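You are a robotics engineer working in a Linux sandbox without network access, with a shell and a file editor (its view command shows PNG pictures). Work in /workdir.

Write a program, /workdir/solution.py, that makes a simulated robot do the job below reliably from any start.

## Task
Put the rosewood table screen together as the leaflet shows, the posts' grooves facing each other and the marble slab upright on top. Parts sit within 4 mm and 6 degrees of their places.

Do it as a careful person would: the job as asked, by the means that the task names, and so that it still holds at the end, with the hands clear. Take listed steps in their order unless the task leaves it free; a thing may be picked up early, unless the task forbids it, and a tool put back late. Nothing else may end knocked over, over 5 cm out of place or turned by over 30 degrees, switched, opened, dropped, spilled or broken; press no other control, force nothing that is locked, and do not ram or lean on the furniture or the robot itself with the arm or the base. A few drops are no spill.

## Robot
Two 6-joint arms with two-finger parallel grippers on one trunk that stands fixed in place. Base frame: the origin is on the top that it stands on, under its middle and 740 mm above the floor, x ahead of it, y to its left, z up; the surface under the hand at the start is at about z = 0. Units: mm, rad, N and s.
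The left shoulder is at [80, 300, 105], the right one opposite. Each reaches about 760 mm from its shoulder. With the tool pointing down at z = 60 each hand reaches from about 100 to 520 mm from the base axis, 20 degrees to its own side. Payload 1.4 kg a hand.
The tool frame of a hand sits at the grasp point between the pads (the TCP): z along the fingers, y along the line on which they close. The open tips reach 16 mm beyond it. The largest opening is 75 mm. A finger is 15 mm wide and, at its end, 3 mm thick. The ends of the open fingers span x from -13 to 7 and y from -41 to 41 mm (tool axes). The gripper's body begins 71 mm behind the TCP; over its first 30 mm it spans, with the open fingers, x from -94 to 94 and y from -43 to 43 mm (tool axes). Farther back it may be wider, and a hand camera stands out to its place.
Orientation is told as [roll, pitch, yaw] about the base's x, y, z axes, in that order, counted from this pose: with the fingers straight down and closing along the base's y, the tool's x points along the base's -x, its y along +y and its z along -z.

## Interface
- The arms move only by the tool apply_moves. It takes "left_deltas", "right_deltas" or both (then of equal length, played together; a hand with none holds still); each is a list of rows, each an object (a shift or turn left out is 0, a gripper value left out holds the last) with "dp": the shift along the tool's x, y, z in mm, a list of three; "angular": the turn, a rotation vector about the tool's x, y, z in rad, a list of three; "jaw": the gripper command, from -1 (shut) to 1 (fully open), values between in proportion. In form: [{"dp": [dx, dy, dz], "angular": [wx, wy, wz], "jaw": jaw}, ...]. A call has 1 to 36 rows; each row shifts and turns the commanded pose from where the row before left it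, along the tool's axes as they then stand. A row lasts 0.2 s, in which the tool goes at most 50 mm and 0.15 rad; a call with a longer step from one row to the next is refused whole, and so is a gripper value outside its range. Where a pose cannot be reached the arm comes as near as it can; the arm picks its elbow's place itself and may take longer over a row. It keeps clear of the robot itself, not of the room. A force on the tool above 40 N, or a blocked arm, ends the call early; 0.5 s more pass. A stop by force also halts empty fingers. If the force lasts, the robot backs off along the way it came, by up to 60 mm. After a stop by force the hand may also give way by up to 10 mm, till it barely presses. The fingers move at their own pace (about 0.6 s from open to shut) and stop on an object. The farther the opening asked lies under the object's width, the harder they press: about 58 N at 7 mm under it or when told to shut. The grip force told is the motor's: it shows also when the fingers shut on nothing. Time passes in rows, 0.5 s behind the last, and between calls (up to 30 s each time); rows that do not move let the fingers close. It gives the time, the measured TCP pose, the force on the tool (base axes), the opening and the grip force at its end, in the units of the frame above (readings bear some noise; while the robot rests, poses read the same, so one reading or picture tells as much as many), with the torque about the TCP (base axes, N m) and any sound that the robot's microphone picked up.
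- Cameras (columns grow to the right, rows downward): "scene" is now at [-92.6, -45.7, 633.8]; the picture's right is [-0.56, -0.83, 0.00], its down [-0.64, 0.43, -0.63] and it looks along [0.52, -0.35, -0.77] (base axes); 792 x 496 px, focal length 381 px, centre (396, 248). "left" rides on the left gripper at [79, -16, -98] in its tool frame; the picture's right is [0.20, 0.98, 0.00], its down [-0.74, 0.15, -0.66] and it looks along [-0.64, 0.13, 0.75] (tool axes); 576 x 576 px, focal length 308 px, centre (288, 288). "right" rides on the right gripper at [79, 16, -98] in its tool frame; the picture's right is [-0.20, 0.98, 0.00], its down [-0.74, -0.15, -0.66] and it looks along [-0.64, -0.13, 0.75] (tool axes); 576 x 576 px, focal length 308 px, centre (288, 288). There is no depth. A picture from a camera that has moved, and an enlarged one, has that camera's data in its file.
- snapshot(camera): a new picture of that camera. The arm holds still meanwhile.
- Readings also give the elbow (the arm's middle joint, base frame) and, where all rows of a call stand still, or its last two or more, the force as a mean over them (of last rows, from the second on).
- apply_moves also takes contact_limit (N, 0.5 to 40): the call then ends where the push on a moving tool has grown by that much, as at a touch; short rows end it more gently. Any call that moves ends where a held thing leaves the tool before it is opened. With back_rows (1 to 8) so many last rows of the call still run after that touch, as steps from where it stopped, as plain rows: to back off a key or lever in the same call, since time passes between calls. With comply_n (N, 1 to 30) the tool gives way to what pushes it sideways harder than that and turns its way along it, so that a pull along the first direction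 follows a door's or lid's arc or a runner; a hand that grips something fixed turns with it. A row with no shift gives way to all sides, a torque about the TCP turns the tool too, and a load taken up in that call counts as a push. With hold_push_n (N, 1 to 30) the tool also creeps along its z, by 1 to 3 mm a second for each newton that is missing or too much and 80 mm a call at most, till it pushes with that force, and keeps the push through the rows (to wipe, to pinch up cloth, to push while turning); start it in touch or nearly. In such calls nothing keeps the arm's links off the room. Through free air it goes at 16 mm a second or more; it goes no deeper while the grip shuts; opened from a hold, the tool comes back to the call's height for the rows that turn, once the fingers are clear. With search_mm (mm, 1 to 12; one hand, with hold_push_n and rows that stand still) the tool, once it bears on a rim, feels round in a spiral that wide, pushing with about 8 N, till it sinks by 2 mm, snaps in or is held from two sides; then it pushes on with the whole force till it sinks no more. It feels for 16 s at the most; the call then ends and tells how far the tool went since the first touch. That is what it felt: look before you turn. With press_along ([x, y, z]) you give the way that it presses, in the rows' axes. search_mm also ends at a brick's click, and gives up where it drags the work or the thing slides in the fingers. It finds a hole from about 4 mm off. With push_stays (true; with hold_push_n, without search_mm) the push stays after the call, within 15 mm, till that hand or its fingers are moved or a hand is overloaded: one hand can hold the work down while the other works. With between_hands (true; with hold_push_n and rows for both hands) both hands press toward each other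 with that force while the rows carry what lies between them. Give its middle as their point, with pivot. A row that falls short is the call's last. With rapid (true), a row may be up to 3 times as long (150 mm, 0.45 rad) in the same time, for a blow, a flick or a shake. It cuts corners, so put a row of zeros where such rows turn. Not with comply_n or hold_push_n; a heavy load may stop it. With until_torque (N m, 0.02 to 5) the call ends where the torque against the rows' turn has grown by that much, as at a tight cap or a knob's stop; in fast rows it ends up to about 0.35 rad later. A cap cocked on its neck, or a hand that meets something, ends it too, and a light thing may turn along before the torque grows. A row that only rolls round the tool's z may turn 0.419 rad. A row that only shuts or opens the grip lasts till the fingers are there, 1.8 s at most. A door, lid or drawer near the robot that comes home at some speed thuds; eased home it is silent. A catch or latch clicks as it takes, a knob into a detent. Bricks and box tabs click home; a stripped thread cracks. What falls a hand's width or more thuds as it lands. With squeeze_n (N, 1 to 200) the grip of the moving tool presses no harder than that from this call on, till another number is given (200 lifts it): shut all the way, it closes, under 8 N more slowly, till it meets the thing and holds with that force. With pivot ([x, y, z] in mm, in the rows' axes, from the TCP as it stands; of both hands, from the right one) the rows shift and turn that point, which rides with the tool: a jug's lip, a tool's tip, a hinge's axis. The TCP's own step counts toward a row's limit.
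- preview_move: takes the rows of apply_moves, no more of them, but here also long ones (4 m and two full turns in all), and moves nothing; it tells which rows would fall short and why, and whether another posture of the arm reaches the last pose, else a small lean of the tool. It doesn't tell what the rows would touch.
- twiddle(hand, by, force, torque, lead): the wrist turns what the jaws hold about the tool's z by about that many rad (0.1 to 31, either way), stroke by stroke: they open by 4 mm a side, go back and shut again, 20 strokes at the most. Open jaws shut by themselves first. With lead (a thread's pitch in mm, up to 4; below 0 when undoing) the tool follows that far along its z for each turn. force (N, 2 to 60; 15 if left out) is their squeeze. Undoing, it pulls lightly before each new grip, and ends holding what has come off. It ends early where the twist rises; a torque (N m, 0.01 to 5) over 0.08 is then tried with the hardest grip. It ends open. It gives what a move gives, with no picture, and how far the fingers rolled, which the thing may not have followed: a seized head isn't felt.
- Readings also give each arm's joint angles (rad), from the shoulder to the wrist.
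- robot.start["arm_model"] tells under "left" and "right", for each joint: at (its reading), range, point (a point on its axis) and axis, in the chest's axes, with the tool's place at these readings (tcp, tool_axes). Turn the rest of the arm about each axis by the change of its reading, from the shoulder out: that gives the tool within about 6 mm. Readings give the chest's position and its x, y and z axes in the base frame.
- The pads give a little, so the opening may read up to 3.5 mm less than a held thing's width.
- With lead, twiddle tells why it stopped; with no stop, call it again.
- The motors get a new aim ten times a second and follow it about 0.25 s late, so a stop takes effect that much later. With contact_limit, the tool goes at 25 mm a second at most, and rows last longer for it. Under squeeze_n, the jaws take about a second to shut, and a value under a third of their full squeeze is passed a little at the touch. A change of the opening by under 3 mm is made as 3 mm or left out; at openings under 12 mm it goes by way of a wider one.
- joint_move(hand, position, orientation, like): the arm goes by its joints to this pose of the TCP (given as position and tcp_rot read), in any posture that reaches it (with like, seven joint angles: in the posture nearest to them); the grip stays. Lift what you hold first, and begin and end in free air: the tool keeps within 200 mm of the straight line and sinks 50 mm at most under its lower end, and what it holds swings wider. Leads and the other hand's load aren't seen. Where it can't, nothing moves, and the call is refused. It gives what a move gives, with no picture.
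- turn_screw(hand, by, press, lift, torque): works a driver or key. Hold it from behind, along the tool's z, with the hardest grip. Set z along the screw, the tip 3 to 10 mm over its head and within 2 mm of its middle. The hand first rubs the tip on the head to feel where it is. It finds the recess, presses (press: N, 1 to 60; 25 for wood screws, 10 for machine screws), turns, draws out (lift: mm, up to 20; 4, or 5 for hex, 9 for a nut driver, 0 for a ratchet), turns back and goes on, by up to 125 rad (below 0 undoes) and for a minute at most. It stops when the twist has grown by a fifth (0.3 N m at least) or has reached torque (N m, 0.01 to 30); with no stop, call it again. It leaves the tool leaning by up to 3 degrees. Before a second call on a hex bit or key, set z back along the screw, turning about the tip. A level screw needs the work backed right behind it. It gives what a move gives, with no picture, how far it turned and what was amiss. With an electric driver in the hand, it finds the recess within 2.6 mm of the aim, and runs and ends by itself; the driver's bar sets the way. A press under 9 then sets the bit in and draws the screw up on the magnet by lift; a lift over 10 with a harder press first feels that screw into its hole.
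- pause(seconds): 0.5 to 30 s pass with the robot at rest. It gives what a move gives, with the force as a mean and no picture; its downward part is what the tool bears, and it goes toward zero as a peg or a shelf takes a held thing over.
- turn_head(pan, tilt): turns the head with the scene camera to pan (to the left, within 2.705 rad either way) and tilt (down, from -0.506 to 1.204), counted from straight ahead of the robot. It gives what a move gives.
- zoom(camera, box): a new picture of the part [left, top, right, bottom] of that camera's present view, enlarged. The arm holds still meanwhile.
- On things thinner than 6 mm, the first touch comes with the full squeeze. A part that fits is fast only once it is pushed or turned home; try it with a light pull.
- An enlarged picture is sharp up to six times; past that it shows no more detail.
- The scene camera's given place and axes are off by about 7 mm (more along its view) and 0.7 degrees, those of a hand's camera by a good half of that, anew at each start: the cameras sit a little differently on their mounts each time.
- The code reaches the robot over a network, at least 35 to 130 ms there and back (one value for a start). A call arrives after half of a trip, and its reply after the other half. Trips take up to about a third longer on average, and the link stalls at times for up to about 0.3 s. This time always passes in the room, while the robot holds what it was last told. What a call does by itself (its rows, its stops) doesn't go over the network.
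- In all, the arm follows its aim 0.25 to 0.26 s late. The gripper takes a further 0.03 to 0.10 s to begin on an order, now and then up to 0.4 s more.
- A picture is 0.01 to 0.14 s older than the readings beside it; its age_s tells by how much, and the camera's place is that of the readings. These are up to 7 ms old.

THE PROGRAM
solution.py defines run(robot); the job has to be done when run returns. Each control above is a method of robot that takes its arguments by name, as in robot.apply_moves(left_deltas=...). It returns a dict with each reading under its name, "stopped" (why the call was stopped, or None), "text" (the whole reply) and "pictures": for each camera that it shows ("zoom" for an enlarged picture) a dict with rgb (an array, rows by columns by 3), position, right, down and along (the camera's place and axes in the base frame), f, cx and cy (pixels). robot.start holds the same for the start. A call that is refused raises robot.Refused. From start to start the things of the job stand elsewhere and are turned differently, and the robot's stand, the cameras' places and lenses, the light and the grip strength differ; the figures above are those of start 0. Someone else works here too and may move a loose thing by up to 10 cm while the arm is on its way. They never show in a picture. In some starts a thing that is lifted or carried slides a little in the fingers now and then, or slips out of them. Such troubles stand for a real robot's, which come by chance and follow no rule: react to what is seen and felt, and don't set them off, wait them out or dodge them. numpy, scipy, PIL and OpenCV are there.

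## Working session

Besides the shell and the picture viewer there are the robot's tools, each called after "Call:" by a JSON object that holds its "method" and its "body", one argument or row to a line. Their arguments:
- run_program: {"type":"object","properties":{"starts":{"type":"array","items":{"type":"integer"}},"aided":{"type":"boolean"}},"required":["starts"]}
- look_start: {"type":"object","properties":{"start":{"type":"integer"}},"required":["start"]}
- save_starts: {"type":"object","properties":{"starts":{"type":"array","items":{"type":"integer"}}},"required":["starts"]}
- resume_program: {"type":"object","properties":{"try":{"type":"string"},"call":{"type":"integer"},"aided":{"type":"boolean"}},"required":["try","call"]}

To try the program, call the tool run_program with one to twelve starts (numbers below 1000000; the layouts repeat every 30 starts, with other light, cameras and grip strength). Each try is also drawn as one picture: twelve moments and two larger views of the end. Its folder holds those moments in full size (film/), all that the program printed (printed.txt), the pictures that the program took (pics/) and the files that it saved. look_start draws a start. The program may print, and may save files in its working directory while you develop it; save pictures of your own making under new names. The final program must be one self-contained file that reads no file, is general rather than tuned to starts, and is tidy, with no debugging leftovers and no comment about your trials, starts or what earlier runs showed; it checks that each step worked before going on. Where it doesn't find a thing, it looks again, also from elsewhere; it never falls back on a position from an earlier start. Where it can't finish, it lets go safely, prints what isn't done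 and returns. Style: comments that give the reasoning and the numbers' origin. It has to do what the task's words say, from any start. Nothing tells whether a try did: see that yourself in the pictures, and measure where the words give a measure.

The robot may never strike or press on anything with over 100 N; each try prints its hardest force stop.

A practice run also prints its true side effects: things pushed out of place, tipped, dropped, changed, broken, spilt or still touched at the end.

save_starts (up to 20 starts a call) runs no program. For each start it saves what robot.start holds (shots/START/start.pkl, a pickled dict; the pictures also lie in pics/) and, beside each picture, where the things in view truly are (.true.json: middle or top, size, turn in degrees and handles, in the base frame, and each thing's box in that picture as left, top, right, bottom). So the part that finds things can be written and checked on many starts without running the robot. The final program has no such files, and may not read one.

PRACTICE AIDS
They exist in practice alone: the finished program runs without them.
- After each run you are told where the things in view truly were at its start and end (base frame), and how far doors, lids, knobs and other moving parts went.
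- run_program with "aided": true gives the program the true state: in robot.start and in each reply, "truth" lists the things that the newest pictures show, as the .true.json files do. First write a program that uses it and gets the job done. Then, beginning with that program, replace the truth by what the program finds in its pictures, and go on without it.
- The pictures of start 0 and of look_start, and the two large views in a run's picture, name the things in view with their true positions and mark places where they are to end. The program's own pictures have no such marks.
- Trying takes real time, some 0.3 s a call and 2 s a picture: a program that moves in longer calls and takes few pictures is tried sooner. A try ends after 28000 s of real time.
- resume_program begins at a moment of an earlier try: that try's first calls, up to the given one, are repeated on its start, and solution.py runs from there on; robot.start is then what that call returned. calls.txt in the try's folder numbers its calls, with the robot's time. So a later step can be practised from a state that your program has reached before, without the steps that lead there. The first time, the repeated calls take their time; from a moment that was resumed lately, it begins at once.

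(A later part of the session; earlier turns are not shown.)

```bash
cd /workdir; cat src/i_eyes.py
```

```text
# ---------------------------------------------------------------------------------------------
# Looking
# ---------------------------------------------------------------------------------------------

# Share of a model's edges that a fit finds: 0.4 to 0.85 if it is true, by the light; at most 0.33
# after a wide search in a wrong place, and under 0.2 on the bare table.
FOUND, STILL_THERE = 0.45, 0.27
LIKELY = {'leaflet': 0.15, 'post': 0.62, 'rail': 0.62}    # colour scores worth a closer look; else 0.5
HEAD_TILT = 0.887      # shows the table from the robot's foot to the leaflet
THINGS = ('holder', 'leaflet1', 'leaflet2', 'stand', 'post1', 'post2', 'rail', *SLOTS)


def node_of(camera):
    return f'{camera} camera'


def verdict(fit):
    """Whether a thing is there by this fit: True, False, or None if too little of it shows."""
    if fit is None or fit.shown < 0.12 and fit.support < 0.6:
        return None
    return True if fit.support > STILL_THERE else False if fit.shown > 0.3 else None


class Eyes:
    def __init__(self, robot, belief, arms):
        self.robot, self.belief, self.arms = robot, belief, arms
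        self.lenses = {camera: View(node_of(camera), picture) for camera, picture in robot.start['pictures'].items()}
        self.mounts = {}
        self.contents = {'holder': SLOTS}    # what stands in the things that are yet to be found
        # The mounts are off by some 7 mm and 0.7 degrees, the hands' by half of that; most along the view.
        belief.put('head', None, camera_pose(robot.start['pictures']['scene']), spread(0.3, 0.03))
        belief.put(node_of('scene'), 'head', np.eye(4), spread([4, 4, 8], 0.5))

    def mount(self, side):
        """Learn where a resting hand's camera is said to sit."""
        picture = self.robot.snapshot(camera=side)['pictures'][side]
        self.mounts[side] = inverse(NOMINAL[side].tool(self.belief.joints[side])) @ camera_pose(picture)
        self.belief.put(node_of(side), side, self.mounts[side], spread([2.5, 2.5, 5], 0.3))

    def view(self, camera, window=None):
        if window is None:
            picture = self.robot.snapshot(camera=camera)['pictures'][camera]
        else:
            picture = self.robot.zoom(camera=camera, box=window)['pictures']['zoom']
        if camera in SIDES:
            joints = NOMINAL[camera].joints(camera_pose(picture) @ inverse(self.mounts[camera]))
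            if np.isfinite(joints).all():
                self.arms[camera].note_joints(joints, self.belief.opening[camera])
        return View(node_of(camera), picture, window and self.lenses[camera].grey)

    def turn_head(self, pan, tilt=HEAD_TILT):
        self.robot.turn_head(pan=float(pan), tilt=float(tilt))
        picture = self.robot.snapshot(camera='scene')['pictures']['scene']
        self.belief.put('head', None, camera_pose(picture), spread(0.3, 0.03))
        return View(node_of('scene'), picture)

    def close_up(self, camera, points, margin):
        """An enlarged view of these points of the base frame, with some mm round them."""
        lens = self.lenses[camera]
        seen = apply(inverse(self.belief.pose(lens.camera)), points)
        if camera == 'scene' and not lens.covers(seen, 25).all():
            x, y, z = points.mean(0) - self.belief.pose('head')[:3, 3]
            self.turn_head(np.arctan2(y, x), min(np.arctan2(-z, np.hypot(x, y)), 1.2))
            seen = apply(inverse(self.belief.pose(lens.camera)), points)
        pixels, border = lens.project(seen), margin * lens.focal / np.maximum(seen[:, 2:], 50)
        low, high = np.clip([(pixels - border).min(0), (pixels + border).max(0)], 0, lens.size)
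        share = max(((high - low) / lens.size).max(), 1 / 5)
        if share > 0.9:
            return self.view(camera)
        low = np.clip((low + high - share * lens.size) / 2, 0, (1 - share) * lens.size)
        return self.view(camera, np.r_[low, low + share * lens.size].round().tolist())

    def corners(self, names):
        return np.vstack([apply(self.belief.pose(name), shape_of(name).corners) for name in names])

    def freedoms(self, name):
        """Covariances of how a thing may have moved, when it has: the likely way first."""
        parent, pose = self.belief.parent[name], self.belief.local[name]
        if parent is None:
            return [on_table(name, pose, 10, 6)]
        if parent in SIDES:
            # Between the pads it slides downward, and hardly turns.  Seen edge on, it would fit
            # many a wrong pose if it were given more freedom.
            down = np.r_[unit(self.belief.pose(parent)[2, :3] * [1, 0, 1]), 0, 0, 0]
            slides = spread([0.8, 0.3, 0.8], np.array([0.5, 1.5, 0.5])) + 7 ** 2 * np.outer(down, down)
            return [adjoint(inverse(pose)) @ cov @ adjoint(inverse(pose)).T
                    for cov in (slides, spread([5, 0.3, 5], np.array([0.5, 4, 0.5])))]
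        if parent == 'holder':    # its slots are wide enough to lean in
            return [spread([0.7, 0.8, 0.4], np.array([6, 1.5, 1.5])), spread([2, 2, 5], np.array([10, 4, 3]))]
        if name in BARS:    # they can push the posts aside, or bind
            return [spread([2.5, 1.2, height], np.array([1.2, 0.7, 0.7])) for height in (0.7, 15)]
        return [spread([0.6, 0.8, height], 1.5) for height in (3, 6)]

    def around(self, eye):
        """The bodies other than the camera's own housing."""
        return [(owner, body, pose) for owner, body, pose in self.belief.bodies()
                if not body.holds(apply(inverse(pose), eye[None, :3, 3]), 3.0)[0]]

    def model(self, view, name):
        """The thing with all that stands in it, and whatever may hide them in this view."""
        belief, family = self.belief, self.belief.family(name)
        members = [(shape_of(member), np.eye(4) if member == name else belief.local[member]) for member in family]
        eye = belief.pose(view.camera)
        others = [(body, inverse(eye) @ pose, 8.0 if owner in SIDES and node_of(owner) != view.camera else 1.0)
                  for owner, body, pose in self.around(eye) if owner not in family]
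        return members, others

    def fit(self, view, name, slack_cov=0.0):
        members, others = self.model(view, name)
        expected = self.belief.relative(view.camera, name)[0]
        return fit_model(view, members, expected, self.belief.doubt(view.camera, name) + slack_cov, others)

    def recognise(self, view, name):
        """Correct the belief by this view of a thing.  True, False, or None if too little shows."""
        if name == 'slab' and node_of(self.belief.parent[name]) == view.camera:
            members, others = self.model(view, name)
            if slide := slide_of(view, members, self.belief.relative(view.camera, name)[0], others):
                self.belief.local[name] = self.belief.local[name] @ shift(z=-slide)
                self.belief.loosen(name, spread([1, 0.2, 1.5], 0.3))
        freedoms = self.freedoms(name)
        self.belief.loosen(name, 0.04 ** 2 * freedoms[0])
        fit, taken = self.fit(view, name), 0.0
        least = STILL_THERE if self.belief.parent[name] in SIDES else FOUND    # the grip tells that it is there
        for freedom in freedoms:
            moved = fit and self.fit(view, name, freedom)
            if moved and moved.shown > 0.12 and moved.support > least and outdoes(view, moved, fit):
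                fit, taken = moved, freedom
        self.belief.loosen(name, taken)
        if verdict(fit):
            self.belief.observe(view.camera, name, fit.pose, fit.information)
        return verdict(fit)

    def view_of(self, camera, names):
        doubt = max(np.sqrt(self.belief.doubt(node_of(camera), name).diagonal()[:3].max()) for name in names)
        points = self.corners([member for name in names for member in self.belief.family(name)])
        return self.close_up(camera, points, 14 + 2.5 * doubt)

    def look(self, camera, names):
        """Look at the things in one picture; tells for each whether it was there."""
        view = self.view_of(camera, names)
        return {name: self.recognise(view, name) for name in names}

    def has_risen(self, camera, name):
        """Whether a thing that should lie on the table is seen to have been pulled up."""
        view = self.close_up(camera, self.corners([name]), 40)
        down, up = self.fit(view, name), self.fit(view, name, spread([1.5, 1.5, 15], np.array([3, 3, 1])))
        return bool(down and up and outdoes(view, up, down) and (self.belief.pose(view.camera) @ up.pose)[2, 3] > 7)

    def forget(self, name):
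        self.contents[name] = {member: self.belief.local[member] for member in self.belief.family(name)[1:]}
        self.belief.drop(name)

    def on_table(self):
        return [name for name in self.belief.things() if self.belief.parent[name] is None and kind_of(name) != 'leaflet']

    def review(self):
        """Look again at all that is known, and forget what has gone."""
        for name in self.on_table():
            view = self.view_of('scene', [name])
            if self.recognise(view, name) is False:
                self.forget(name)
                continue
            # Parts that stand in it are partly hidden: good enough to count them, not to measure them.
            for member in self.belief.family(name)[1:]:
                if verdict(self.fit(view, member)) is False and self.recognise(view, member) is False:
                    self.forget(member)

    def missing(self, kind=None):
        """The things to be looked for; what stands in a missing thing will be found with it."""
        elsewhere = [member for name, members in self.contents.items() if name not in self.belief.parent
                     for member in members]
        return [name for name in THINGS if kind in (None, kind_of(name))
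                and name not in self.belief.parent and name not in elsewhere]

    def lacking(self):
        """A leaflet is only an obstacle, and one that the head cannot see is out of the way."""
        return [name for name in self.missing() if kind_of(name) != 'leaflet']

    def suppose(self, name, parent, pose):
        self.belief.put(name, parent, pose, spread(0.1, 0.1))
        self.belief.loosen(name, self.freedoms(name)[-1])
        for member, place in self.contents.get(name, {}).items():
            self.belief.put(member, name, place, spread([0.7, 0.7, 0.3], 0.8))

    def credit(self, view, name, fit):
        """The support of a fit, raised or lowered by how well the colours agree with it."""
        members, others = self.model(view, name)
        others = [(shape, fit.pose @ place) for shape, place in members[1:]] + [other[:2] for other in others]
        return fit.support + 0.4 * (colour_match(view, shape_of(name), fit.pose, others) - 0.7)

    def identify(self, camera, guesses):
        """Enlarge the place of these guesses (kind, parent, pose) and take the one that fits best."""
        points = [apply(self.belief.pose(parent) @ pose, SHAPES[kind].corners) for kind, parent, pose in guesses]
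        view, trials = self.close_up(camera, np.vstack(points), 30), []
        for kind, parent, pose in guesses:
            for name in self.missing(kind)[:1]:
                self.suppose(name, parent, pose)
                fit = self.fit(view, name)
                if fit and fit.shown > 0.35 and self.credit(view, name, fit) > FOUND:
                    trials.append((fit, name, parent, pose))
                self.belief.drop(name)
        if trials:
            # Each edge that is found speaks for a model, and each that is missing against it.
            fit, name, *place = max(trials, key=lambda trial: (trial[0].support - STILL_THERE) * trial[0].edges.weights.sum())
            self.suppose(name, *place)
            self.belief.observe(view.camera, name, fit.pose, fit.information)

    def try_usual_places(self, camera):
        """A lost part may well be in its slot or in its seat."""
        for parent, places in (('holder', SLOTS), ('stand', SEATS)):
            for seat, pose in places.items():
                kind = kind_of(seat)
                taken = any(gap(pose, self.belief.local[name])[0] < 10 for name in self.belief.family(parent)[1:])
                if parent in self.belief.parent and self.missing(kind) and not taken:
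                    poses = pose @ turn(Z, np.arange(4 if kind == 'post' else 1) * 90 * DEG)
                    self.identify(camera, [(kind, parent, turned) for turned in poses])

    def survey(self):
        """Search the whole table with the head's camera."""
        if not self.lacking():
            return
        shots = [(self.turn_head(pan), self.belief.pose('head')) for pan in (0.35, -0.7)]
        for kind in dict.fromkeys(map(kind_of, THINGS)):
            for view, head in shots:
                self.comb('scene', view, head @ self.belief.local[view.camera], kind)
        self.try_usual_places('scene')

    def glance(self, side):
        """Take in all that a hand's camera sees."""
        view = self.view(side)
        for name in self.on_table():
            self.recognise(view, name)
        for kind in dict.fromkeys(map(kind_of, self.lacking())):
            self.comb(side, view, self.belief.pose(view.camera), kind)

    def in_sight(self, side, q, points):
        """For each posture, which points the hand's camera would see well."""
        cameras = self.belief.linkage(side).tool(q) @ self.mounts[side]
        rays = points - cameras[:, None, :3, 3]
        seen, distance = rays @ cameras[:, :3, :3], np.linalg.norm(rays, axis=2)
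        # The fingers cover the lower half of the picture.
        return (self.lenses[side].covers(seen, 110) & (seen[..., 1] < 0)
                & (distance < 420) & (rays[..., 2] < -0.55 * distance))

    def hidden(self, points):
        """Which of the points the head's camera cannot see."""
        eye = self.belief.pose(node_of('scene'))[:3, 3]
        hidden = np.zeros(len(points), bool)
        for _, body, pose in self.belief.bodies():
            hidden |= body.hides(apply(inverse(pose), eye[None])[0], apply(inverse(pose), points), 5.0)
            hidden &= ~body.holds(apply(inverse(pose), points), 5.0)
        return hidden

    def comb(self, camera, view, eye, kind):
        """Try the likeliest places for a missing kind of thing in one view."""
        if not self.missing(kind):
            return
        covered = silhouettes(view, eye, [piece[1:] for piece in self.around(eye)], 1)
        found = [place for rest in RESTS.get(kind, ()) for place in search(view, eye, covered, kind, rest)]
        tried = []
        for score, pose in sorted(found, key=lambda place: -place[0]):
            if not self.missing(kind) or len(tried) > 2 or score < LIKELY.get(kind, 0.5):
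                break
            centre = (pose @ [*SHAPES[kind].centre, 1])[None, :3]
            taken = any(shape_of(name).holds(apply(inverse(at), centre), 12.0)[0]
                        for name, at in self.belief.scene().items())
            if not taken and all(np.linalg.norm(centre - other) > 15 for other in tried):
                tried.append(centre)
                self.identify(camera, [(other, None, guess) for other, guess in look_alikes(kind, pose)])


def look_alikes(kind, pose):
    """Kinds and poses that show much the same patch of colour."""
    centre = shift(*(pose @ [*SHAPES[kind].centre, 1])[:2])
    about = centre @ HALF_TURN @ inverse(centre)
    if kind in ('holder', 'stand'):
        return [(kind, pose), (kind, about @ pose)]
    if kind not in ('post', 'rail'):
        return [(kind, pose)]
    length = pose[:3, Z if kind == 'post' else X]
    lying = centre @ turn(Z, np.arctan2(length[1], length[0]))
    return [('rail', lying @ rest) for rest in RESTS['rail']] + [
        ('post', lying @ end @ rest) for rest in RESTS['post'] for end in BOTH_WAYS]
```

```bash
cd /workdir; cat src/b_parts.py src/f_grasps.py src/d_belief.py
```

```text
# ---------------------------------------------------------------------------------------------
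# The kit.  All sizes were measured in enlarged pictures of the parts, to about 0.2 mm.
# ---------------------------------------------------------------------------------------------

FOOT_TOP = 27.6        # height of the stand's feet and beam
POST_X = 78.0          # centre mortises, from the middle of the stand
BRACKET_Y = 29.0       # outer mortises, from the middle of a foot
POST_LENGTH = 125.0    # above the shoulder
TENON_X = 73.5         # ends of panel, rail and slab, from their middle
GROOVE_X = 74.0        # floors of the grooves, from the middle of the stand
PANEL_HEIGHT = 38.4
RAIL_HEIGHT = 16.0
SLAB_HEIGHT = 165.0
HOLDER_TOP = 20.8
SLOT_DEPTH = 14.8
LEAFLET_TOP = (135.0, 265.0)    # its upper edge, behind and above the lower one


def stand_shape():
    """x along the beam, origin on the table."""
    width = (64.1, 92.0)
    end = prism([(47.8, 0), (63.3, 0), (63.3, 9), (60.9, 16.7), (47.8, 24)], X, width)
    foot = [box(width, (-47.8, 47.8), (3.9, FOOT_TOP))]
    foot += both([end, box(width, (34.5, 47.8), (0, 3.9))], Y)
    beam = box((-64.1, 64.1), (-8.8, 8.8), (14, FOOT_TOP))
    mortises = [box((-6.25, 6.25), (-6.25, 6.25), (9, FOOT_TOP)) + [POST_X, 0, 0]]
    mortises += both([box((-4.25, 4.25), (-9.25, 9.25), (13, FOOT_TOP)) + [POST_X, BRACKET_Y, 0]], Y)
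    return Shape(both(foot, X) + [beam], 'rosewood', holes=both(mortises, X))


def post_shape():
    """Upright, groove toward +x, origin at the shoulder above the square tenon."""
    length = (0, POST_LENGTH)
    return Shape([box((-9, 4), (-10, 10), length), *both([box((4, 9), (4.5, 10), length)], Y),
                  chamfered(6, 6, (-18, 0), below=(1.5, 2))], 'rosewood')


def bracket_shape():
    """Upright, straight edge toward +x, origin at the shoulder above the tenon."""
    carved = [(-16.5, 0), (-17.5, 7), (-13.5, 14.5), (-5.8, 20.5), (-5.5, 31), (-2, 40), (6, 45),
              (7, 55), (11.5, 62), (17.9, 62.7)]
    slices = [prism([low, high, (18, high[1]), (18, low[1])], Y, (-4, 4))
              for low, high in zip(carved, carved[1:])]
    return Shape(slices + [chamfered(9, 4, (-14, 0), below=(1.3, 2))], 'boxwood')


def panel_shape():
    """x along it, origin under its middle (as for the rail and the slab)."""
    return Shape([chamfered(TENON_X, 4, (0, PANEL_HEIGHT), (1.3, 2.5), (1.3, 2.5))], 'boxwood')


def rail_shape():
    section = [(y * side, z) for side in (-1, 1) for y, z in ((7.8, 0), (9, 1.2), (9, 14.8), (7.8, 16))]
    return Shape([prism(section, X, (-68.2, 68.2)),
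                  chamfered(TENON_X, 4, (0, RAIL_HEIGHT), (1.3, 2), (1.3, 2))], 'rosewood', rounded=[0])


def slab_shape():
    return Shape([box((-67.8, 67.8), (-7, 7), (0, SLAB_HEIGHT)),
                  chamfered(TENON_X, 4, (0, 70), below=(1.3, 2.5))], 'rosewood')


def holder_shape():
    """x from the brackets toward the slab, origin on the table under the panel."""
    return Shape([box((-71.7, 64.6), (-86, 86), (0, HOLDER_TOP))], 'boxwood')


def leaflet_shape():
    """An easel, y away from the reader, origin under the middle of its front edge."""
    ridge = [np.multiply(LEAFLET_TOP, k / 6) for k in range(7)] + [(193, 0)]
    slices = [np.unique(prism([a, b, (b[0], 0), (a[0], 0)], X, (-210, 210)), axis=0)
              for a, b in zip(ridge, ridge[1:])]
    return Shape(slices, 'paper', step=8.0)


SHAPES = {'stand': stand_shape(), 'post': post_shape(), 'bracket': bracket_shape(),
          'panel': panel_shape(), 'rail': rail_shape(), 'slab': slab_shape(),
          'holder': holder_shape(), 'leaflet': leaflet_shape()}


def kind_of(name):
    """Things and seats of one kind are told apart by a number: 'post1', 'post2'."""
    return name.rstrip('0123456789')


def shape_of(name):
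    return SHAPES[kind_of(name)]


# How things rest on the table, with the middle of their footprint over the origin.
RESTS = {'post': [shift(53.5, 0, 9) @ turn(Y, -90 * DEG)], 'bracket': [shift(z=14)],
         **{kind: [np.eye(4)] for kind in ('stand', 'rail', 'holder', 'leaflet')}}

# Where the parts stand in the holder as it is delivered.
SLOTS = {**{f'bracket{n + 1}': shift(-48, y, HOLDER_TOP) for n, y in enumerate((-60, -20, 20, 60))},
         'panel': shift(0, 0, 6) @ turn(Z, 90 * DEG), 'slab': shift(46.4, 0, 6) @ turn(Z, 90 * DEG)}

# Where they belong on the stand: grooves and straight edges face inward.
SEATS = {'post1': shift(POST_X, 0, FOOT_TOP) @ turn(Z, np.pi), 'post2': shift(-POST_X, 0, FOOT_TOP),
         **{f'bracket{n + 1}': shift(x * POST_X, y * BRACKET_Y, FOOT_TOP) @ turn(Z, -y * 90 * DEG)
            for n, (x, y) in enumerate(((1, 1), (-1, 1), (1, -1), (-1, -1)))},
         'panel': shift(z=FOOT_TOP), 'rail': shift(z=FOOT_TOP + PANEL_HEIGHT),
         'slab': shift(z=FOOT_TOP + PANEL_HEIGHT + RAIL_HEIGHT)}
BARS = ('panel', 'rail', 'slab')    # these slide down the posts' grooves
ORDER = ('post', 'bracket', *BARS)

# How far a part travels from the mouth of its mortise or grooves down to its seat.
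TRAVEL = {'post': 18.0, 'bracket': 14.0, 'panel': POST_LENGTH, 'rail': POST_LENGTH - PANEL_HEIGHT,
          'slab': POST_LENGTH - PANEL_HEIGHT - RAIL_HEIGHT}

# In N, from how far the arm sags under them.
WEIGHTS = {'stand': 2.5, 'post': 0.4, 'bracket': 0.1, 'panel': 0.4, 'rail': 0.4, 'slab': 3.0}

# Turns that leave a part as it was.
HALF_TURN = turn(Z, np.pi)
BOTH_WAYS = np.array([np.eye(4), HALF_TURN])
SYMMETRIES = {'post': BOTH_WAYS[:1], 'bracket': BOTH_WAYS[:1], 'panel': BOTH_WAYS, 'rail': BOTH_WAYS, 'slab': BOTH_WAYS}


# ---------------------------------------------------------------------------------------------
# Ways to hold each part
# ---------------------------------------------------------------------------------------------

# `pose` is the tool's in the part's frame.  A grasp that is not `square` serves only to lay a part elsewhere.
Grasp = namedtuple('Grasp', 'pose width opening cost square', defaults=[True])
TIP_HALF = 9.5         # half the width of a fingertip
TIP_CLEAR = 3.3        # left between a fingertip and what the part lies on


def grasp_at(tip, azimuth, tilt, width, cost=0.0, roll=0):
    """Grasp with the middle of the fingertips at this point of the part."""
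    # The thin parts stand close together in the holder, so the fingers open less for them.
    opening = width + (12 if width < 10 else 16)
    return Grasp(shift(*tip) @ leaning(azimuth, tilt, roll) @ shift(3.5, 0, -17), width, opening, cost)


def tip_height(floor, tilt):
    return floor + TIP_CLEAR + TIP_HALF * abs(np.sin(tilt * DEG))


def post_grasps():
    grasps = []
    for azimuth in (0, 90, 180, 270):
        half, width = (9, 20) if azimuth % 180 == 0 else (10, 18)
        # From the side: to raise a post that lies (the hand cannot be quite level over the
        # stand, hence the tilts below 90), or only to lay it down elsewhere.
        # The camera sees only up to 80 mm toward the tenon, and the mortise should be in view.
        sides = [(tilt, z, 0, max((z + 26) * np.sin(tilt * DEG) - 58, 0) / 4)
                 for tilt in (48, 55, 63, 72) for z in (34, 44, 55, 70)]
        sides += [(tilt, 55, roll, 1.0) for tilt in (90, 110) for roll in (0, 180)] + [(70, 55, 180, 1.0)]
        for tilt, z, roll, cost in sides:
            # Where no table is in the way, the fingers reach right past the post for a firmer hold.
            for past, extra in [(-tip_height(-half, 90 - tilt), 0.5)] + [(12, 0)] * (tilt < 70 and z < 60):
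                tip = turn(Z, azimuth * DEG)[:3, :3] @ [past, 0, z]
                grasps.append(grasp_at(tip, azimuth, tilt, width, cost + extra, roll))
        # From above: to turn a post that stands.
        for tilt in (12, 24, 36, 48):
            tip = turn(Z, azimuth * DEG)[:3, :3] @ [tilt / 5, 0, POST_LENGTH - 26]
            grasps.append(grasp_at(tip, azimuth, tilt, width, 0.5))
    return grasps


def bracket_grasps():
    """The fingers have to stay off the post, which is 1 mm from the straight edge.

    Either their sloping back edge is toward it, with the hand tilted so that this edge is
    upright, or their straight front edge is, with the camera above the post.  Where the holder
    allows neither, the bracket is stood on the table for a new grip.
    """
    table = (    # azimuth, places of the fingertips, tilts, cost
        (0, ((8, 20), (8, 30)), (0, 12, 24, 34, 42, 48, 55), 0.0),
        (0, ((3, 15),), (42, 48, 55), 1.0),
        (0, ((8, 40),), (-10, 0, 6, 12, 18, 24, 34, 42, 48, 55, 65, 75), 1.0),
        (0, ((12, 50),), (-10, 0, 8, 15, 22, 30), 1.5),
        (180, ((4.5, 20), (4.5, 30)), (-30, -20, -10, 0), 0.5),
        (180, ((6, 42),), (-50, -40, -30, -20, -10, 0, 10), 1.0),
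        (180, ((8, 50),), (-15, -10, -5, 0, 5, 10), 1.5))
    return [grasp_at((x, 0, z), azimuth, tilt, 8, cost)
            for azimuth, tips, tilts, cost in table for x, z in tips for tilt in tilts]


def bar_grasps(floor, width):
    """Panel and rail; held off the middle, the hand fits lower between the posts."""
    return [grasp_at((x, 0, tip_height(floor, tilt)), 0, tilt, width, abs(x) / 30)
            for tilt in (-15, 0, 8, 15, 22, 30, 40) for x in (-48, -36, -24, -12, 0)]


def leaning_rail_grasps():
    """A hand that leans outward reaches farther; the pads then hold the rail by two of its edges."""
    return [Grasp(shift(z=12) @ turn(X, lean * DEG) @ shift(z=-8) @ grasp_at((0, 0, tip_height(0, tilt)), 0, tilt, 18).pose,
                  20.0, 34.0, 4.0, False) for tilt in (0, 20, 35) for lean in (-12, 12)]


def slab_grasps():
    """Over its centre of mass, as deep as the palm allows; so high up the hand has to lean."""
    return [grasp_at((x, 0, SLAB_HEIGHT - depth), 0, tilt, 14, (12 - x) / 10) for x, depth, tilt in (
        (12, 26, 34), (12, 26, 42), (12, 25, 50), (12, 22, 58), (-6, 20, 70), (-10, 17, 82))]


def stand_grasps():
    """By the middle of the beam, which is over its centre of mass."""
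    return [grasp_at((0, 0, tip_height(5, tilt)), 0, tilt, 17.6, abs(tilt) / 30) for tilt in (-15, 0, 20, 35)]


def from_both_ends(grasps):
    return grasps + [grasp._replace(pose=HALF_TURN @ grasp.pose) for grasp in grasps]


GRASPS = {'post': post_grasps(), 'bracket': bracket_grasps(),
          'panel': from_both_ends(bar_grasps(HOLDER_TOP - SLOTS['panel'][2, 3], 8)),
          'rail': from_both_ends(bar_grasps(0, 18) + leaning_rail_grasps()),
          'slab': from_both_ends(slab_grasps()),
          'stand': from_both_ends(stand_grasps())}
# With a post in it the stand is dragged by the end of a foot, or by the beam while there is room.
DRAG_GRASPS = GRASPS['stand'] + from_both_ends([grasp_at((x, -42, tip_height(1, tilt)), 90, tilt, 28, 2.0)
                                                for x in (-POST_X, POST_X) for tilt in (44, 52)])


# ---------------------------------------------------------------------------------------------
# What is believed: where things are, and how the robot's readings err
# ---------------------------------------------------------------------------------------------

# A joint's true angle is its reading plus these terms.  Each row gives the spread, in degrees,
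# for the six joints; the sizes come from fitting the terms to many views of a thing at rest.
JOINT_TERMS = DEG * np.array([
    [0.6, 0.6, 0.8, 2.2, 1.8, 1.8],           # a fixed offset
    [0.0, 0.05, 0.08, 0.3, 0.3, 0.3],         # bending, per N m of the weight's torque
    [0.0, 0.15, 0.0, 0.15, 0.15, 0.1],        # play, taken up on the side of that torque
    [0.07, 0.05, 0.05, 0.07, 0.07, 0.15],     # play, taken up by the last motion
    [0.1, 0.1, 0.15, 0.25, 0.2, 0.15],        # per rad away from the working posture
    [0.1, 0.07, 0.09, 0.15, 0.12, 0.15]])     # the rest, which holds only near one posture
USUAL_BENDING = DEG * np.array([0, 0.04, 0.14, 0.45, 0, 0])
WORKING_POSTURE = np.array([0, 0.3, 1.6, 0.8, 0, 0])
REST_RANGE = 0.6       # rad of joint motion over which that rest is forgotten
# Rough weights in N: (link, weight, place in the link's frame).
LINK_WEIGHTS = ((1, 13.7, (0, 0, 132)), (2, 9.8, (122, 0, 30)), (3, 4.4, (0, 0, -74)),
                (4, 3.9, (0, 0, -30)), (6, 5.9, (-39, 0, -81)))
NO_LOAD = (0.0, (0, 0, 0))    # weight of a held thing, and its place in the tool frame


def spread(shifts, degrees):
    """Covariance of a twist from standard deviations along and about the axes."""
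    return np.diag(np.r_[np.ones(3) * shifts, np.ones(3) * degrees * DEG] ** 2)


def on_table(name, pose, millimetres, degrees):
    """Covariance, in its own frame, of a thing that can only shift and turn on the table."""
    into = adjoint(make_pose(pose[:3, :3].T, shape_of(name).centre))
    return into @ spread([millimetres, millimetres, 0.1], np.array([0.05, 0.05, degrees])) @ into.T


class Belief:
    """An error-state Kalman filter over a tree of frames.

    Cameras and things are nodes with a pose relative to a parent: the base (None), a hand, the
    head, the holder or the stand.  A hand's pose follows from its arm's base, the joint readings
    and the error terms above.  One fit of a thing in a picture corrects everything on the way between the two.
    """

    def __init__(self):
        self.cov = np.zeros((0, 0))
        self.slots, self.parent, self.local = {}, {}, {}
        self.terms, self.joints, self.lag, self.opening, self.load = {}, {}, {}, {}, {}
        for side in SIDES:
            self.reset(side, np.diag(JOINT_TERMS.ravel() ** 2))
            self.terms[side] = np.zeros(JOINT_TERMS.shape)
            self.terms[side][1] = USUAL_BENDING
            self.lag[side], self.load[side] = np.zeros(6), NO_LOAD
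            # An arm's base was found up to 17 mm and 1 degree from where the readings have it.
            self.put(f'{side} base', None, NOMINAL[side].base, spread([12, 12, 5], np.array([0.4, 0.8, 0.2])))

    def reset(self, name, cov):
        """Forget how the name's error was tied to the others, and give it this covariance."""
        if name not in self.slots:
            self.slots[name] = slice(len(self.cov), len(self.cov) + len(cov))
            self.cov = np.pad(self.cov, (0, len(cov)))
        slot = self.slots[name]
        self.cov[slot], self.cov[:, slot] = 0, 0
        self.cov[slot, slot] = cov

    def put(self, name, parent, pose, cov):
        self.parent[name], self.local[name] = parent, pose
        self.reset(name, cov)

    def hand_over(self, name, side, grasp):
        """Tie a thing to the hand that has gripped it: the pads centre it and square it up."""
        pose, rates = self.relative(side, name)
        free, slot = np.diag([1, 0, 1, 0, 1, 0]), self.slots[name]
        self.parent[name], self.local[name] = side, twist(free @ untwist(pose @ grasp)) @ inverse(grasp)
        rates = adjoint(grasp) @ free @ adjoint(pose) @ rates
        self.cov[slot] = rates @ self.cov
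        self.cov[:, slot] = self.cov @ rates.T
        self.loosen(name, adjoint(grasp) @ spread(0.4, np.array([1.0, 0.6, 1.0])) @ adjoint(grasp).T)

    def drop(self, name):
        for member in self.family(name):
            del self.parent[member], self.local[member]

    def loosen(self, name, cov):
        self.cov[self.slots[name], self.slots[name]] += cov

    def things(self):
        return [name for name in self.parent if kind_of(name) in SHAPES]

    def family(self, name):
        return [name] + [other for other in self.things() if self.parent[other] == name]

    def scene(self):
        """Poses in the base frame of all things that are not in a hand."""
        return {name: self.pose(name) for name in self.things() if self.parent[name] not in SIDES}

    def read_arm(self, side, joints, aimed, opening):
        """Take in new readings of an arm, and the joint angles that it was aimed at."""
        moved = np.linalg.norm(joints - self.joints.get(side, joints))
        keep = np.exp(-moved / REST_RANGE)
        rest = slice(self.slots[side].stop - 6, self.slots[side].stop)
        self.terms[side][-1] *= keep
        self.cov[rest] *= keep
        self.cov[:, rest] *= keep
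        self.cov[rest, rest] += (1 - keep ** 2) * np.diag(JOINT_TERMS[-1] ** 2)
        self.joints[side], self.opening[side] = joints, opening
        self.lag[side] = np.tanh(np.nan_to_num(aimed - joints) / 0.004)

    def torques(self, side, q):
        """N m with which the weights turn each joint at these readings."""
        links, torque = NOMINAL[side].links(q), np.zeros(6)
        for link, weight, place in (*LINK_WEIGHTS, (6, *self.load[side])):
            point = links[link][:3] @ [*place, 1]
            for joint in range(min(link + 1, 6)):
                arm, axis = point - links[joint][:3, 3], links[joint][:3, JOINT_AXES[joint]]
                torque[joint] += weight * (arm[0] * axis[1] - arm[1] * axis[0]) / 1000
        return torque

    def factors(self, side, q):
        """What each error term is multiplied by at these joint readings."""
        torque = self.torques(side, q)
        return np.array([np.ones(6), torque, np.tanh(torque / 0.04), self.lag[side],
                         q - WORKING_POSTURE, np.ones(6)])

    def linkage(self, side, near=WORKING_POSTURE):
        """The arm's true kinematics near a posture."""
        return Linkage(side, self.local[f'{side} base'], (self.terms[side] * self.factors(side, near)).sum(0))

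    def frame(self, name):
        """Pose in the base frame, and its twist there for each error of the state."""
        if name is None:
            return np.eye(4), np.zeros((6, len(self.cov)))
        if name in SIDES:
            q, rates = self.joints[name], self.frame(f'{name} base')[1]
            factors, links = self.factors(name, q), self.linkage(name, q).links(q)
            axes = np.array([adjoint(link)[:, 3 + axis] for link, axis in zip(links, JOINT_AXES)]).T
            rates[:, self.slots[name]] = np.hstack([axes * row for row in factors])
            return links[-1], rates
        pose, rates = self.frame(self.parent[name])
        pose = pose @ self.local[name]
        rates[:, self.slots[name]] = adjoint(pose)
        return pose, rates

    def pose(self, name):
        if name is None:
            return np.eye(4)
        if name in SIDES:
            return self.linkage(name, self.joints[name]).tool(self.joints[name])
        return self.pose(self.parent[name]) @ self.local[name]

    def relative(self, observer, name):
        """The name's pose as seen from the observer, and its own-frame twist for each error."""
        (near, near_rates), (far, far_rates) = self.frame(observer), self.frame(name)
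        return inverse(near) @ far, adjoint(inverse(far)) @ (far_rates - near_rates)

    def doubt(self, observer, name):
        """Covariance of that relative pose."""
        rates = self.relative(observer, name)[1]
        return rates @ self.cov @ rates.T

    def observe(self, observer, name, measured, information):
        """Iterated Kalman update with a measured relative pose and its information matrix."""
        applied = np.zeros(len(self.cov))
        for _ in range(3):
            pose, rates = self.relative(observer, name)
            linked = self.cov @ rates.T
            gain = linked @ np.linalg.solve(np.eye(6) + information @ rates @ linked, information)
            step = gain @ (untwist(inverse(pose) @ measured) + rates @ applied) - applied
            applied += step
            for node in self.parent:
                self.local[node] = self.local[node] @ twist(step[self.slots[node]])
            for side in SIDES:
                self.terms[side] += step[self.slots[side]].reshape(JOINT_TERMS.shape)
        self.cov -= gain @ linked.T
        self.cov = (self.cov + self.cov.T) / 2

    def bodies(self):
        """Name, body and pose of everything that can stand in a camera's way."""
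        found = [(name, shape_of(name), self.pose(name)) for name in self.things()]
        for side in SIDES:
            q = self.joints[side]
            found += [(side, *piece) for piece in self.linkage(side, q).bodies(q, self.opening[side])]
        return found + [('trunk', *piece) for piece in self.fixed_bodies()]

    def fixed_bodies(self):
        return [(TRUNK, np.eye(4))] + [(TURRET, self.local[f'{side} base']) for side in SIDES]
```

```bash
cd /workdir; sed -n 1,290p src/g_plan.py
```

```text
# ---------------------------------------------------------------------------------------------
# Where an arm has room
# ---------------------------------------------------------------------------------------------

TIGHT = 2.5            # least clearance of a hand that creeps, guided by a close look
ROOMY = 18.0           # clearance on the way: a moving arm trails its aim and cuts corners
SLACK_NOW, SLACK_LATER = 0.07, 0.13    # rad to spare in the joints, now and for later steps
WALL = 3000.0
DETOURS = np.array([(0, 0, 40), (0, 0, 90), (0, 0, 150), (60, 0, 40), (-60, 0, 40), (0, 60, 40), (0, -60, 40),
                    (40, 90, 120), (40, -90, 120)])    # shifts of the hand that may lead round an obstacle


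def prisms_of(bodies):
    """Outline from above and height of each solid."""
    solids = [apply(pose, solid) for body, pose in bodies for solid in body.solids]
    return [(cv2.convexHull(solid[:, :2].astype(np.float32))[:, 0], solid[:, 2].max()) for solid in solids]


def bodies_of(scene, without=()):
    return [(shape_of(name), pose) for name, pose in scene.items() if name not in without]


def open_skin(side, grasp):
    return hand_skin(side, grasp.opening)


def laden_skin(side, grasp, name):
    return np.vstack([hand_skin(side, grasp.width), apply(inverse(grasp.pose), shape_of(name).skin)])


class Space:
    """Obstacles as a relief with 1 mm cells.  Nothing here overhangs, so up is always free.

    `terraces` are nested outlines with the height that is to be kept inside them; outside the
    first there is wall.  `arm` is the linkage that is to move among the obstacles.
    """

    def __init__(self, prisms, terraces=(), arm=None):
        self.prisms, self.terraces, self.arm = sorted(prisms, key=lambda prism: prism[1]), terraces, arm
        outlines = np.vstack([outline for outline, _ in terraces or prisms])
        self.origin = outlines.min(0) - 45
        self.size = (outlines.max(0) + 45 - self.origin).astype(int)
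        self.reliefs = {}

    def relief(self, margin):
        """Heights in tenths of a millimetre, grown by the margin."""
        if margin not in self.reliefs:
            heights = np.full(self.size[::-1], 10 * (WALL if self.terraces else -WALL), np.int16)
            for outline, top in self.terraces:
                cv2.fillConvexPoly(heights, (outline - self.origin).astype(np.int32), 10 * (top + margin))
            for outline, top in self.prisms:
                outline = np.round((outline - self.origin) * 8).astype(np.int32)
                cv2.fillConvexPoly(heights, outline, 10 * float(top + margin), shift=3)
                cv2.polylines(heights, [outline], True, 10 * float(top + margin), int(2 * margin), shift=3)
            self.reliefs[margin] = heights
        return self.reliefs[margin]

    def clear(self, points, margin, table=True):
        """Whether all points (along the last axis but one) keep the margin, also from the table."""
        x = np.clip(points[..., 0] + (0.5 - self.origin[0]), 0, self.size[0] - 1).astype(int)
        y = np.clip(points[..., 1] + (0.5 - self.origin[1]), 0, self.size[1] - 1).astype(int)
        heights = self.relief(margin)[y, x] / 10
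        return (points[..., 2] > (np.maximum(heights, margin) if table else heights)).all(-1)

    def tightness(self, side, grasp, hand):
        """Cost of how near the hand, shut or open, comes to anything."""
        skin = apply(hand, np.vstack([hand_skin(side, grasp.width), open_skin(side, grasp)]))
        cost = np.inf
        for margin, then in ((TIGHT, 3.0), (4.0, 1.0), (6.5, 0.0)):
            if skin[:, 2].min() < TIGHT or not self.clear(skin, margin, table=False):
                break
            cost = then
        return cost

    def fits(self, q, skin, margin, table=True):
        """Whether the arm, with these points on its tool, is in reach and clear, for each row of q."""
        good = slack(q) > 0.03
        links = self.arm.links(q[good])
        arm = np.concatenate([apply(links[link], LINKS[link].skin[::3]) for link in (2, 3)], 1)
        good[good] = self.clear(apply(links[-1], skin), margin, table) & self.clear(arm, max(margin, ROOMY))
        return good

    def strain(self, hands, rise, least):
        """Cost of reaching each of these tool poses and of rising from it; infinite if impossible."""
        spare = np.minimum(*(slack(self.arm.joints(shift(z=z) @ hands)) for z in (0, rise)))
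        far = np.linalg.norm(hands[..., :2, 3] - self.arm.base[:2, 3], axis=-1)
        # Far out the arm is softer and less exact.  Keeping to one arm saves getting to know the other.
        cost = 20 * np.maximum(0.28 - spare, 0) + np.maximum(far - 420, 0) / 80 + 0.5 * (self.arm.side == 'left')
        return np.where(spare > least, cost, np.inf)

    def reach(self, grasp, poses, rise, least, margin):
        """Cost of holding a part at each of many poses; the check of the clearance is coarse."""
        hands = poses @ grasp.pose
        cost = self.strain(hands, rise, least)
        good = np.isfinite(cost)
        skin = open_skin(self.arm.side, grasp)[::17]
        good[good] = self.fits(self.arm.joints(hands[good]), skin, margin, table=False)
        return np.where(good, cost + grasp.cost, np.inf)

    def way_out(self, hand, skin):
        """Shifts to the corners of a way from a tight spot into free air, or None."""
        way = self.straight_way(hand, skin)
        if way is not None:
            return way[None]
        if self.fits(self.arm.joints(shift(z=[4]) @ hand), skin, TIGHT - 0.5)[0]:
            for rise in (40 * UP, 64 * UP):
                way = self.straight_way(shift(*rise) @ hand, skin)
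                if way is not None:
                    return np.array([rise, rise + way])
        return None

    def straight_way(self, hand, skin):
        """The shift along a short straight way into free air, or None."""
        # The fingers close along a level line, and slide off a part at right angles to it.
        level = apply(turn(Z, np.array([0, 4, 1, 3, 5, 7, 2, 6]) * np.pi / 4), np.cross(hand[None, :3, 1], UP))[:, 0]
        ways = [UP] + [unit(way + rise * UP) for rise in (1.5, 0.5, 0) for way in level]
        found = []
        for way in ways:
            steps = np.arange(1, 45)[:, None] * 4.0 * way
            q = self.arm.joints(shift(*steps.T) @ hand)
            for k in range(1, min([len(steps)] + [end for end, _ in found]), 2):
                if slack(q[k]) < 0.05 or not self.fits(q[k - 1:k + 1], skin, TIGHT - 0.5).all():
                    break
                if self.fits(q[k:k + 1], skin, ROOMY + 2)[0]:
                    found.append((k - 8, steps[k]))    # a later way has to be 30 mm shorter to win
                    break
        return found[-1][1] if found else None

    def route(self, start, goal, skin, margin):
        """Joint angles of the corners of the shortest free way through some likely postures, or None."""
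        ends = np.array([start, goal])
        aside = self.arm.joints(shift(*DETOURS.T)[:, None] @ self.arm.tool(ends)).reshape(-1, 6)
        reared = [q + share * (np.r_[q[0], PARKED[1:4], q[4:]] - q) for q in ends for share in (0.35, 0.7, 1)]
        lifted = [q - [0, shoulder, elbow, 0, 0, 0] for q in ends
                  for shoulder, elbow in ((0.15, 0), (0.3, 0), (0.5, 0), (0.3, -0.1), (0.6, -0.15), (0, 0.2))]
        nodes = np.vstack([aside, reared, lifted, *(np.r_[q[0], PARKED[1:]] for q in ends)])
        nodes = np.vstack([ends, nodes[self.fits(nodes, skin, margin) & (slack(nodes) > 0.05)]])
        lengths = np.linalg.norm((nodes[:, None] - nodes) * [1, 1, 1, 0.6, 0.5, 0.3], axis=2) + 0.1

        @functools.cache
        def free(i, j):
            way = self.arm.between(nodes[i], nodes[j], 12)
            return all(self.fits(way[k::4], skin, margin).all() for k in (2, 0, 1, 3))

        # Checking a leg is slow, so only those of the shortest way are checked, and struck out.
        while (onward := dijkstra(lengths, indices=1, return_predecessors=True)[1])[0] >= 0:
            path = [0]
            while path[-1] != 1:
                path.append(onward[path[-1]])
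            blocked = next((leg for leg in zip(path, path[1:]) if not free(*leg)), None)
            if blocked is None:
                return list(nodes[path[1:]])
            lengths[blocked] = lengths[blocked[::-1]] = np.inf
        return None


def grown(points, margin):
    """Outline from above of the points, with a margin round it."""
    ring = margin * np.array([[np.cos(a), np.sin(a)] for a in np.arange(16) * np.pi / 8])
    return cv2.convexHull((points[:, None, :2] + ring).reshape(-1, 2).astype(np.float32))[:, 0]


def inside(outline, points):
    normals = (np.roll(outline, -1, 0) - outline)[:, ::-1] * [-1, 1]
    return (points[..., :2] @ normals.T >= (outline * normals).sum(1)).all(-1)


class Room:
    """What is not part of the job: the robot's fixed parts, the resting arm, other kits and walls."""

    def __init__(self, belief, parked, first_reach):
        self.belief, self.parked, self.first_reach = belief, parked, first_reach
        self.known = np.zeros((0, 3))
        self.limits = self.top = self.terraces = None

    def widen(self, scene):
        """Table and room are convex, so all is safe that lies between things known to be safe."""
        middle = np.mean([pose[:3, 3] for name, pose in scene.items() if kind_of(name) != 'leaflet'], 0)
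        for name, pose in scene.items():
            if kind_of(name) != 'leaflet':
                self.known = np.vstack([self.known, apply(pose, shape_of(name).corners)])
            elif abs(inverse(pose)[0] @ [*middle, 1]) < 340:    # not the leaflet of the next kit
                self.known = np.vstack([self.known, apply(pose, box((-210, 210), [0], [0]))])
        # The robot stands on the table, too.  The things lie well inside the table's rim.
        feet = np.clip(self.known, [30, -300, 0], [30, 300, 0])
        points = np.vstack([self.known, feet])
        self.top = grown(points, 45)
        # A robot is set up where it can turn about: its elbows stand out by 190 mm.
        turrets = np.array([arm.base[:3, 3] for arm in NOMINAL.values()])
        self.limits = grown(np.vstack([grown(points, 170), grown(self.first_reach, 30), grown(turrets, 215)]), 0)
        # Beyond this kit's place stands another: small blocks nearby, a column farther off.
        self.terraces = [(self.limits, 150.0), (grown(points, 170), 40.0), (self.top, -WALL)]

    def spots(self, step):
        """A grid of poses on the table, within good reach of an arm."""
        places = np.mgrid[100:560:step, -640:640:step].reshape(2, -1).T
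        away = np.min([np.linalg.norm(places - arm.base[:2, 3], axis=1) for arm in NOMINAL.values()], 0)
        places = places[inside(self.top, places) & (away < 440)]
        return (shift(*places.T)[:, None] @ turn(Z, np.arange(0, 360, 15) * DEG)).reshape(-1, 4, 4)

    def space(self, side, bodies):
        """The space for this arm, or for a thing on the table (side None)."""
        resting = [piece for other in SIDES if side not in (None, other)
                   for piece in self.belief.linkage(other).bodies(self.parked[other], WIDEST)]
        return Space(prisms_of(bodies + resting + self.belief.fixed_bodies()), self.terraces,
                     side and self.belief.linkage(side))


# ---------------------------------------------------------------------------------------------
# Planning.  Costs are on one scale, on which an extra pick and place is ten.
# ---------------------------------------------------------------------------------------------

HOVER = 8.0            # height over the mouth of a seat at which a part is lined up
LIFT_OUT = SLOT_DEPTH + HOVER
EXTRA_MOVE = 10.0
# Degrees by which the hand may lean sideways, as the pads will square the part up: away from the
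# slab, which stands right beside the panel, or toward a part at the limit of its reach.
LEANS = {'panel': (0, 5, -5, 7, -7, 9, -9)}
OUT_OF_REACH = 35.0    # a seat for which the stand will have to be dragged, with its parts in it

# One pick and place.  `hand` is the tool's pose at the pick and `goal` the part's at the end, both
# in the base frame; the part is let go `drop` above the goal, which lies in `seat`, if in any.
# `ways` lead into free air: from the pick, from the lifted part, from the entry and from the goal.
Move = namedtuple('Move', 'name side grasp hand goal seat drop ways', defaults=[None])
NO_MOVE = (np.inf, None)


def entry_of(name, pose, seated):
    """Where a part waits before it goes down to this pose; a bracket also keeps off its post."""
    kind = kind_of(name)
    if not seated:
        return shift(z=LIFT_OUT) @ pose
    return shift(z=TRAVEL[kind] + HOVER) @ pose @ shift(x=-4.0 * (kind == 'bracket'))


def frame_of(seats):
    """The stand with parts in these seats, in its own frame."""
    return Space(prisms_of(bodies_of({'stand': np.eye(4), **{seat: SEATS[seat] for seat in seats}})))


def free_ways(*ends):
    """The ways into free air from these (space, pose of the hand, skin); None if one is blocked."""
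    ways = []
    for space, hand, skin in ends:
        ways.append(space.way_out(hand, skin))
        if ways[-1] is None:
            return None
    return ways


def cheapest(options):
    """Tuples that begin with a cost: the finite ones, cheapest first."""
    return sorted((option for option in options if np.isfinite(option[0])), key=lambda option: option[0])


class Planner:
    """Finds the next move for one state of the work.

    `scene` has the poses of all things; `standing` tells which part stands in which seat, and
    `filled` which of these seats are done (a post may stand in its mortise but face wrongly).
    A way to hold a thing is a `key`, (side, number of the grasp); `failed` lists the
    (name, side, grasp) that have led to trouble.
    """

    def __init__(self, room, scene, standing, filled, failed):
        self.room, self.scene, self.standing, self.filled, self.failed = room, scene, standing, filled, failed
        self.assembly = frozenset(['stand', *standing.values()])
        self.low = frozenset(name for name in scene if kind_of(name) in ('post', 'rail')) - self.assembly
        self.spaces, self.known_picks, self.known_ways = {}, {}, {}
        self.to_fill = sorted((seat for seat in SEATS if seat not in filled), key=lambda seat: seat not in standing)
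        # The leaflet's order is kept, but the seats of one kind may be filled in any order.
        self.next_seats = [seat for seat in self.to_fill if kind_of(seat) == kind_of(self.to_fill[0])]
        if self.to_fill[0] in standing:
            del self.next_seats[1:]

    def moved(self, name, goal):
        """The planner for the same state with one thing elsewhere."""
        change, family = goal @ inverse(self.scene[name]), self.assembly if name == 'stand' else [name]
        scene = {other: change @ pose if other in family else pose for other, pose in self.scene.items()}
        return Planner(self.room, scene, self.standing, self.filled, self.failed)

    def space(self, side, without=frozenset()):
        if (side, without) not in self.spaces:
            self.spaces[side, without] = self.room.space(side, bodies_of(self.scene, without))
        return self.spaces[side, without]

    def parts_for(self, seat):
        if seat in self.standing:
            return [self.standing[seat]]
        return [name for name in self.scene if kind_of(name) == kind_of(seat) and name not in self.assembly]
```

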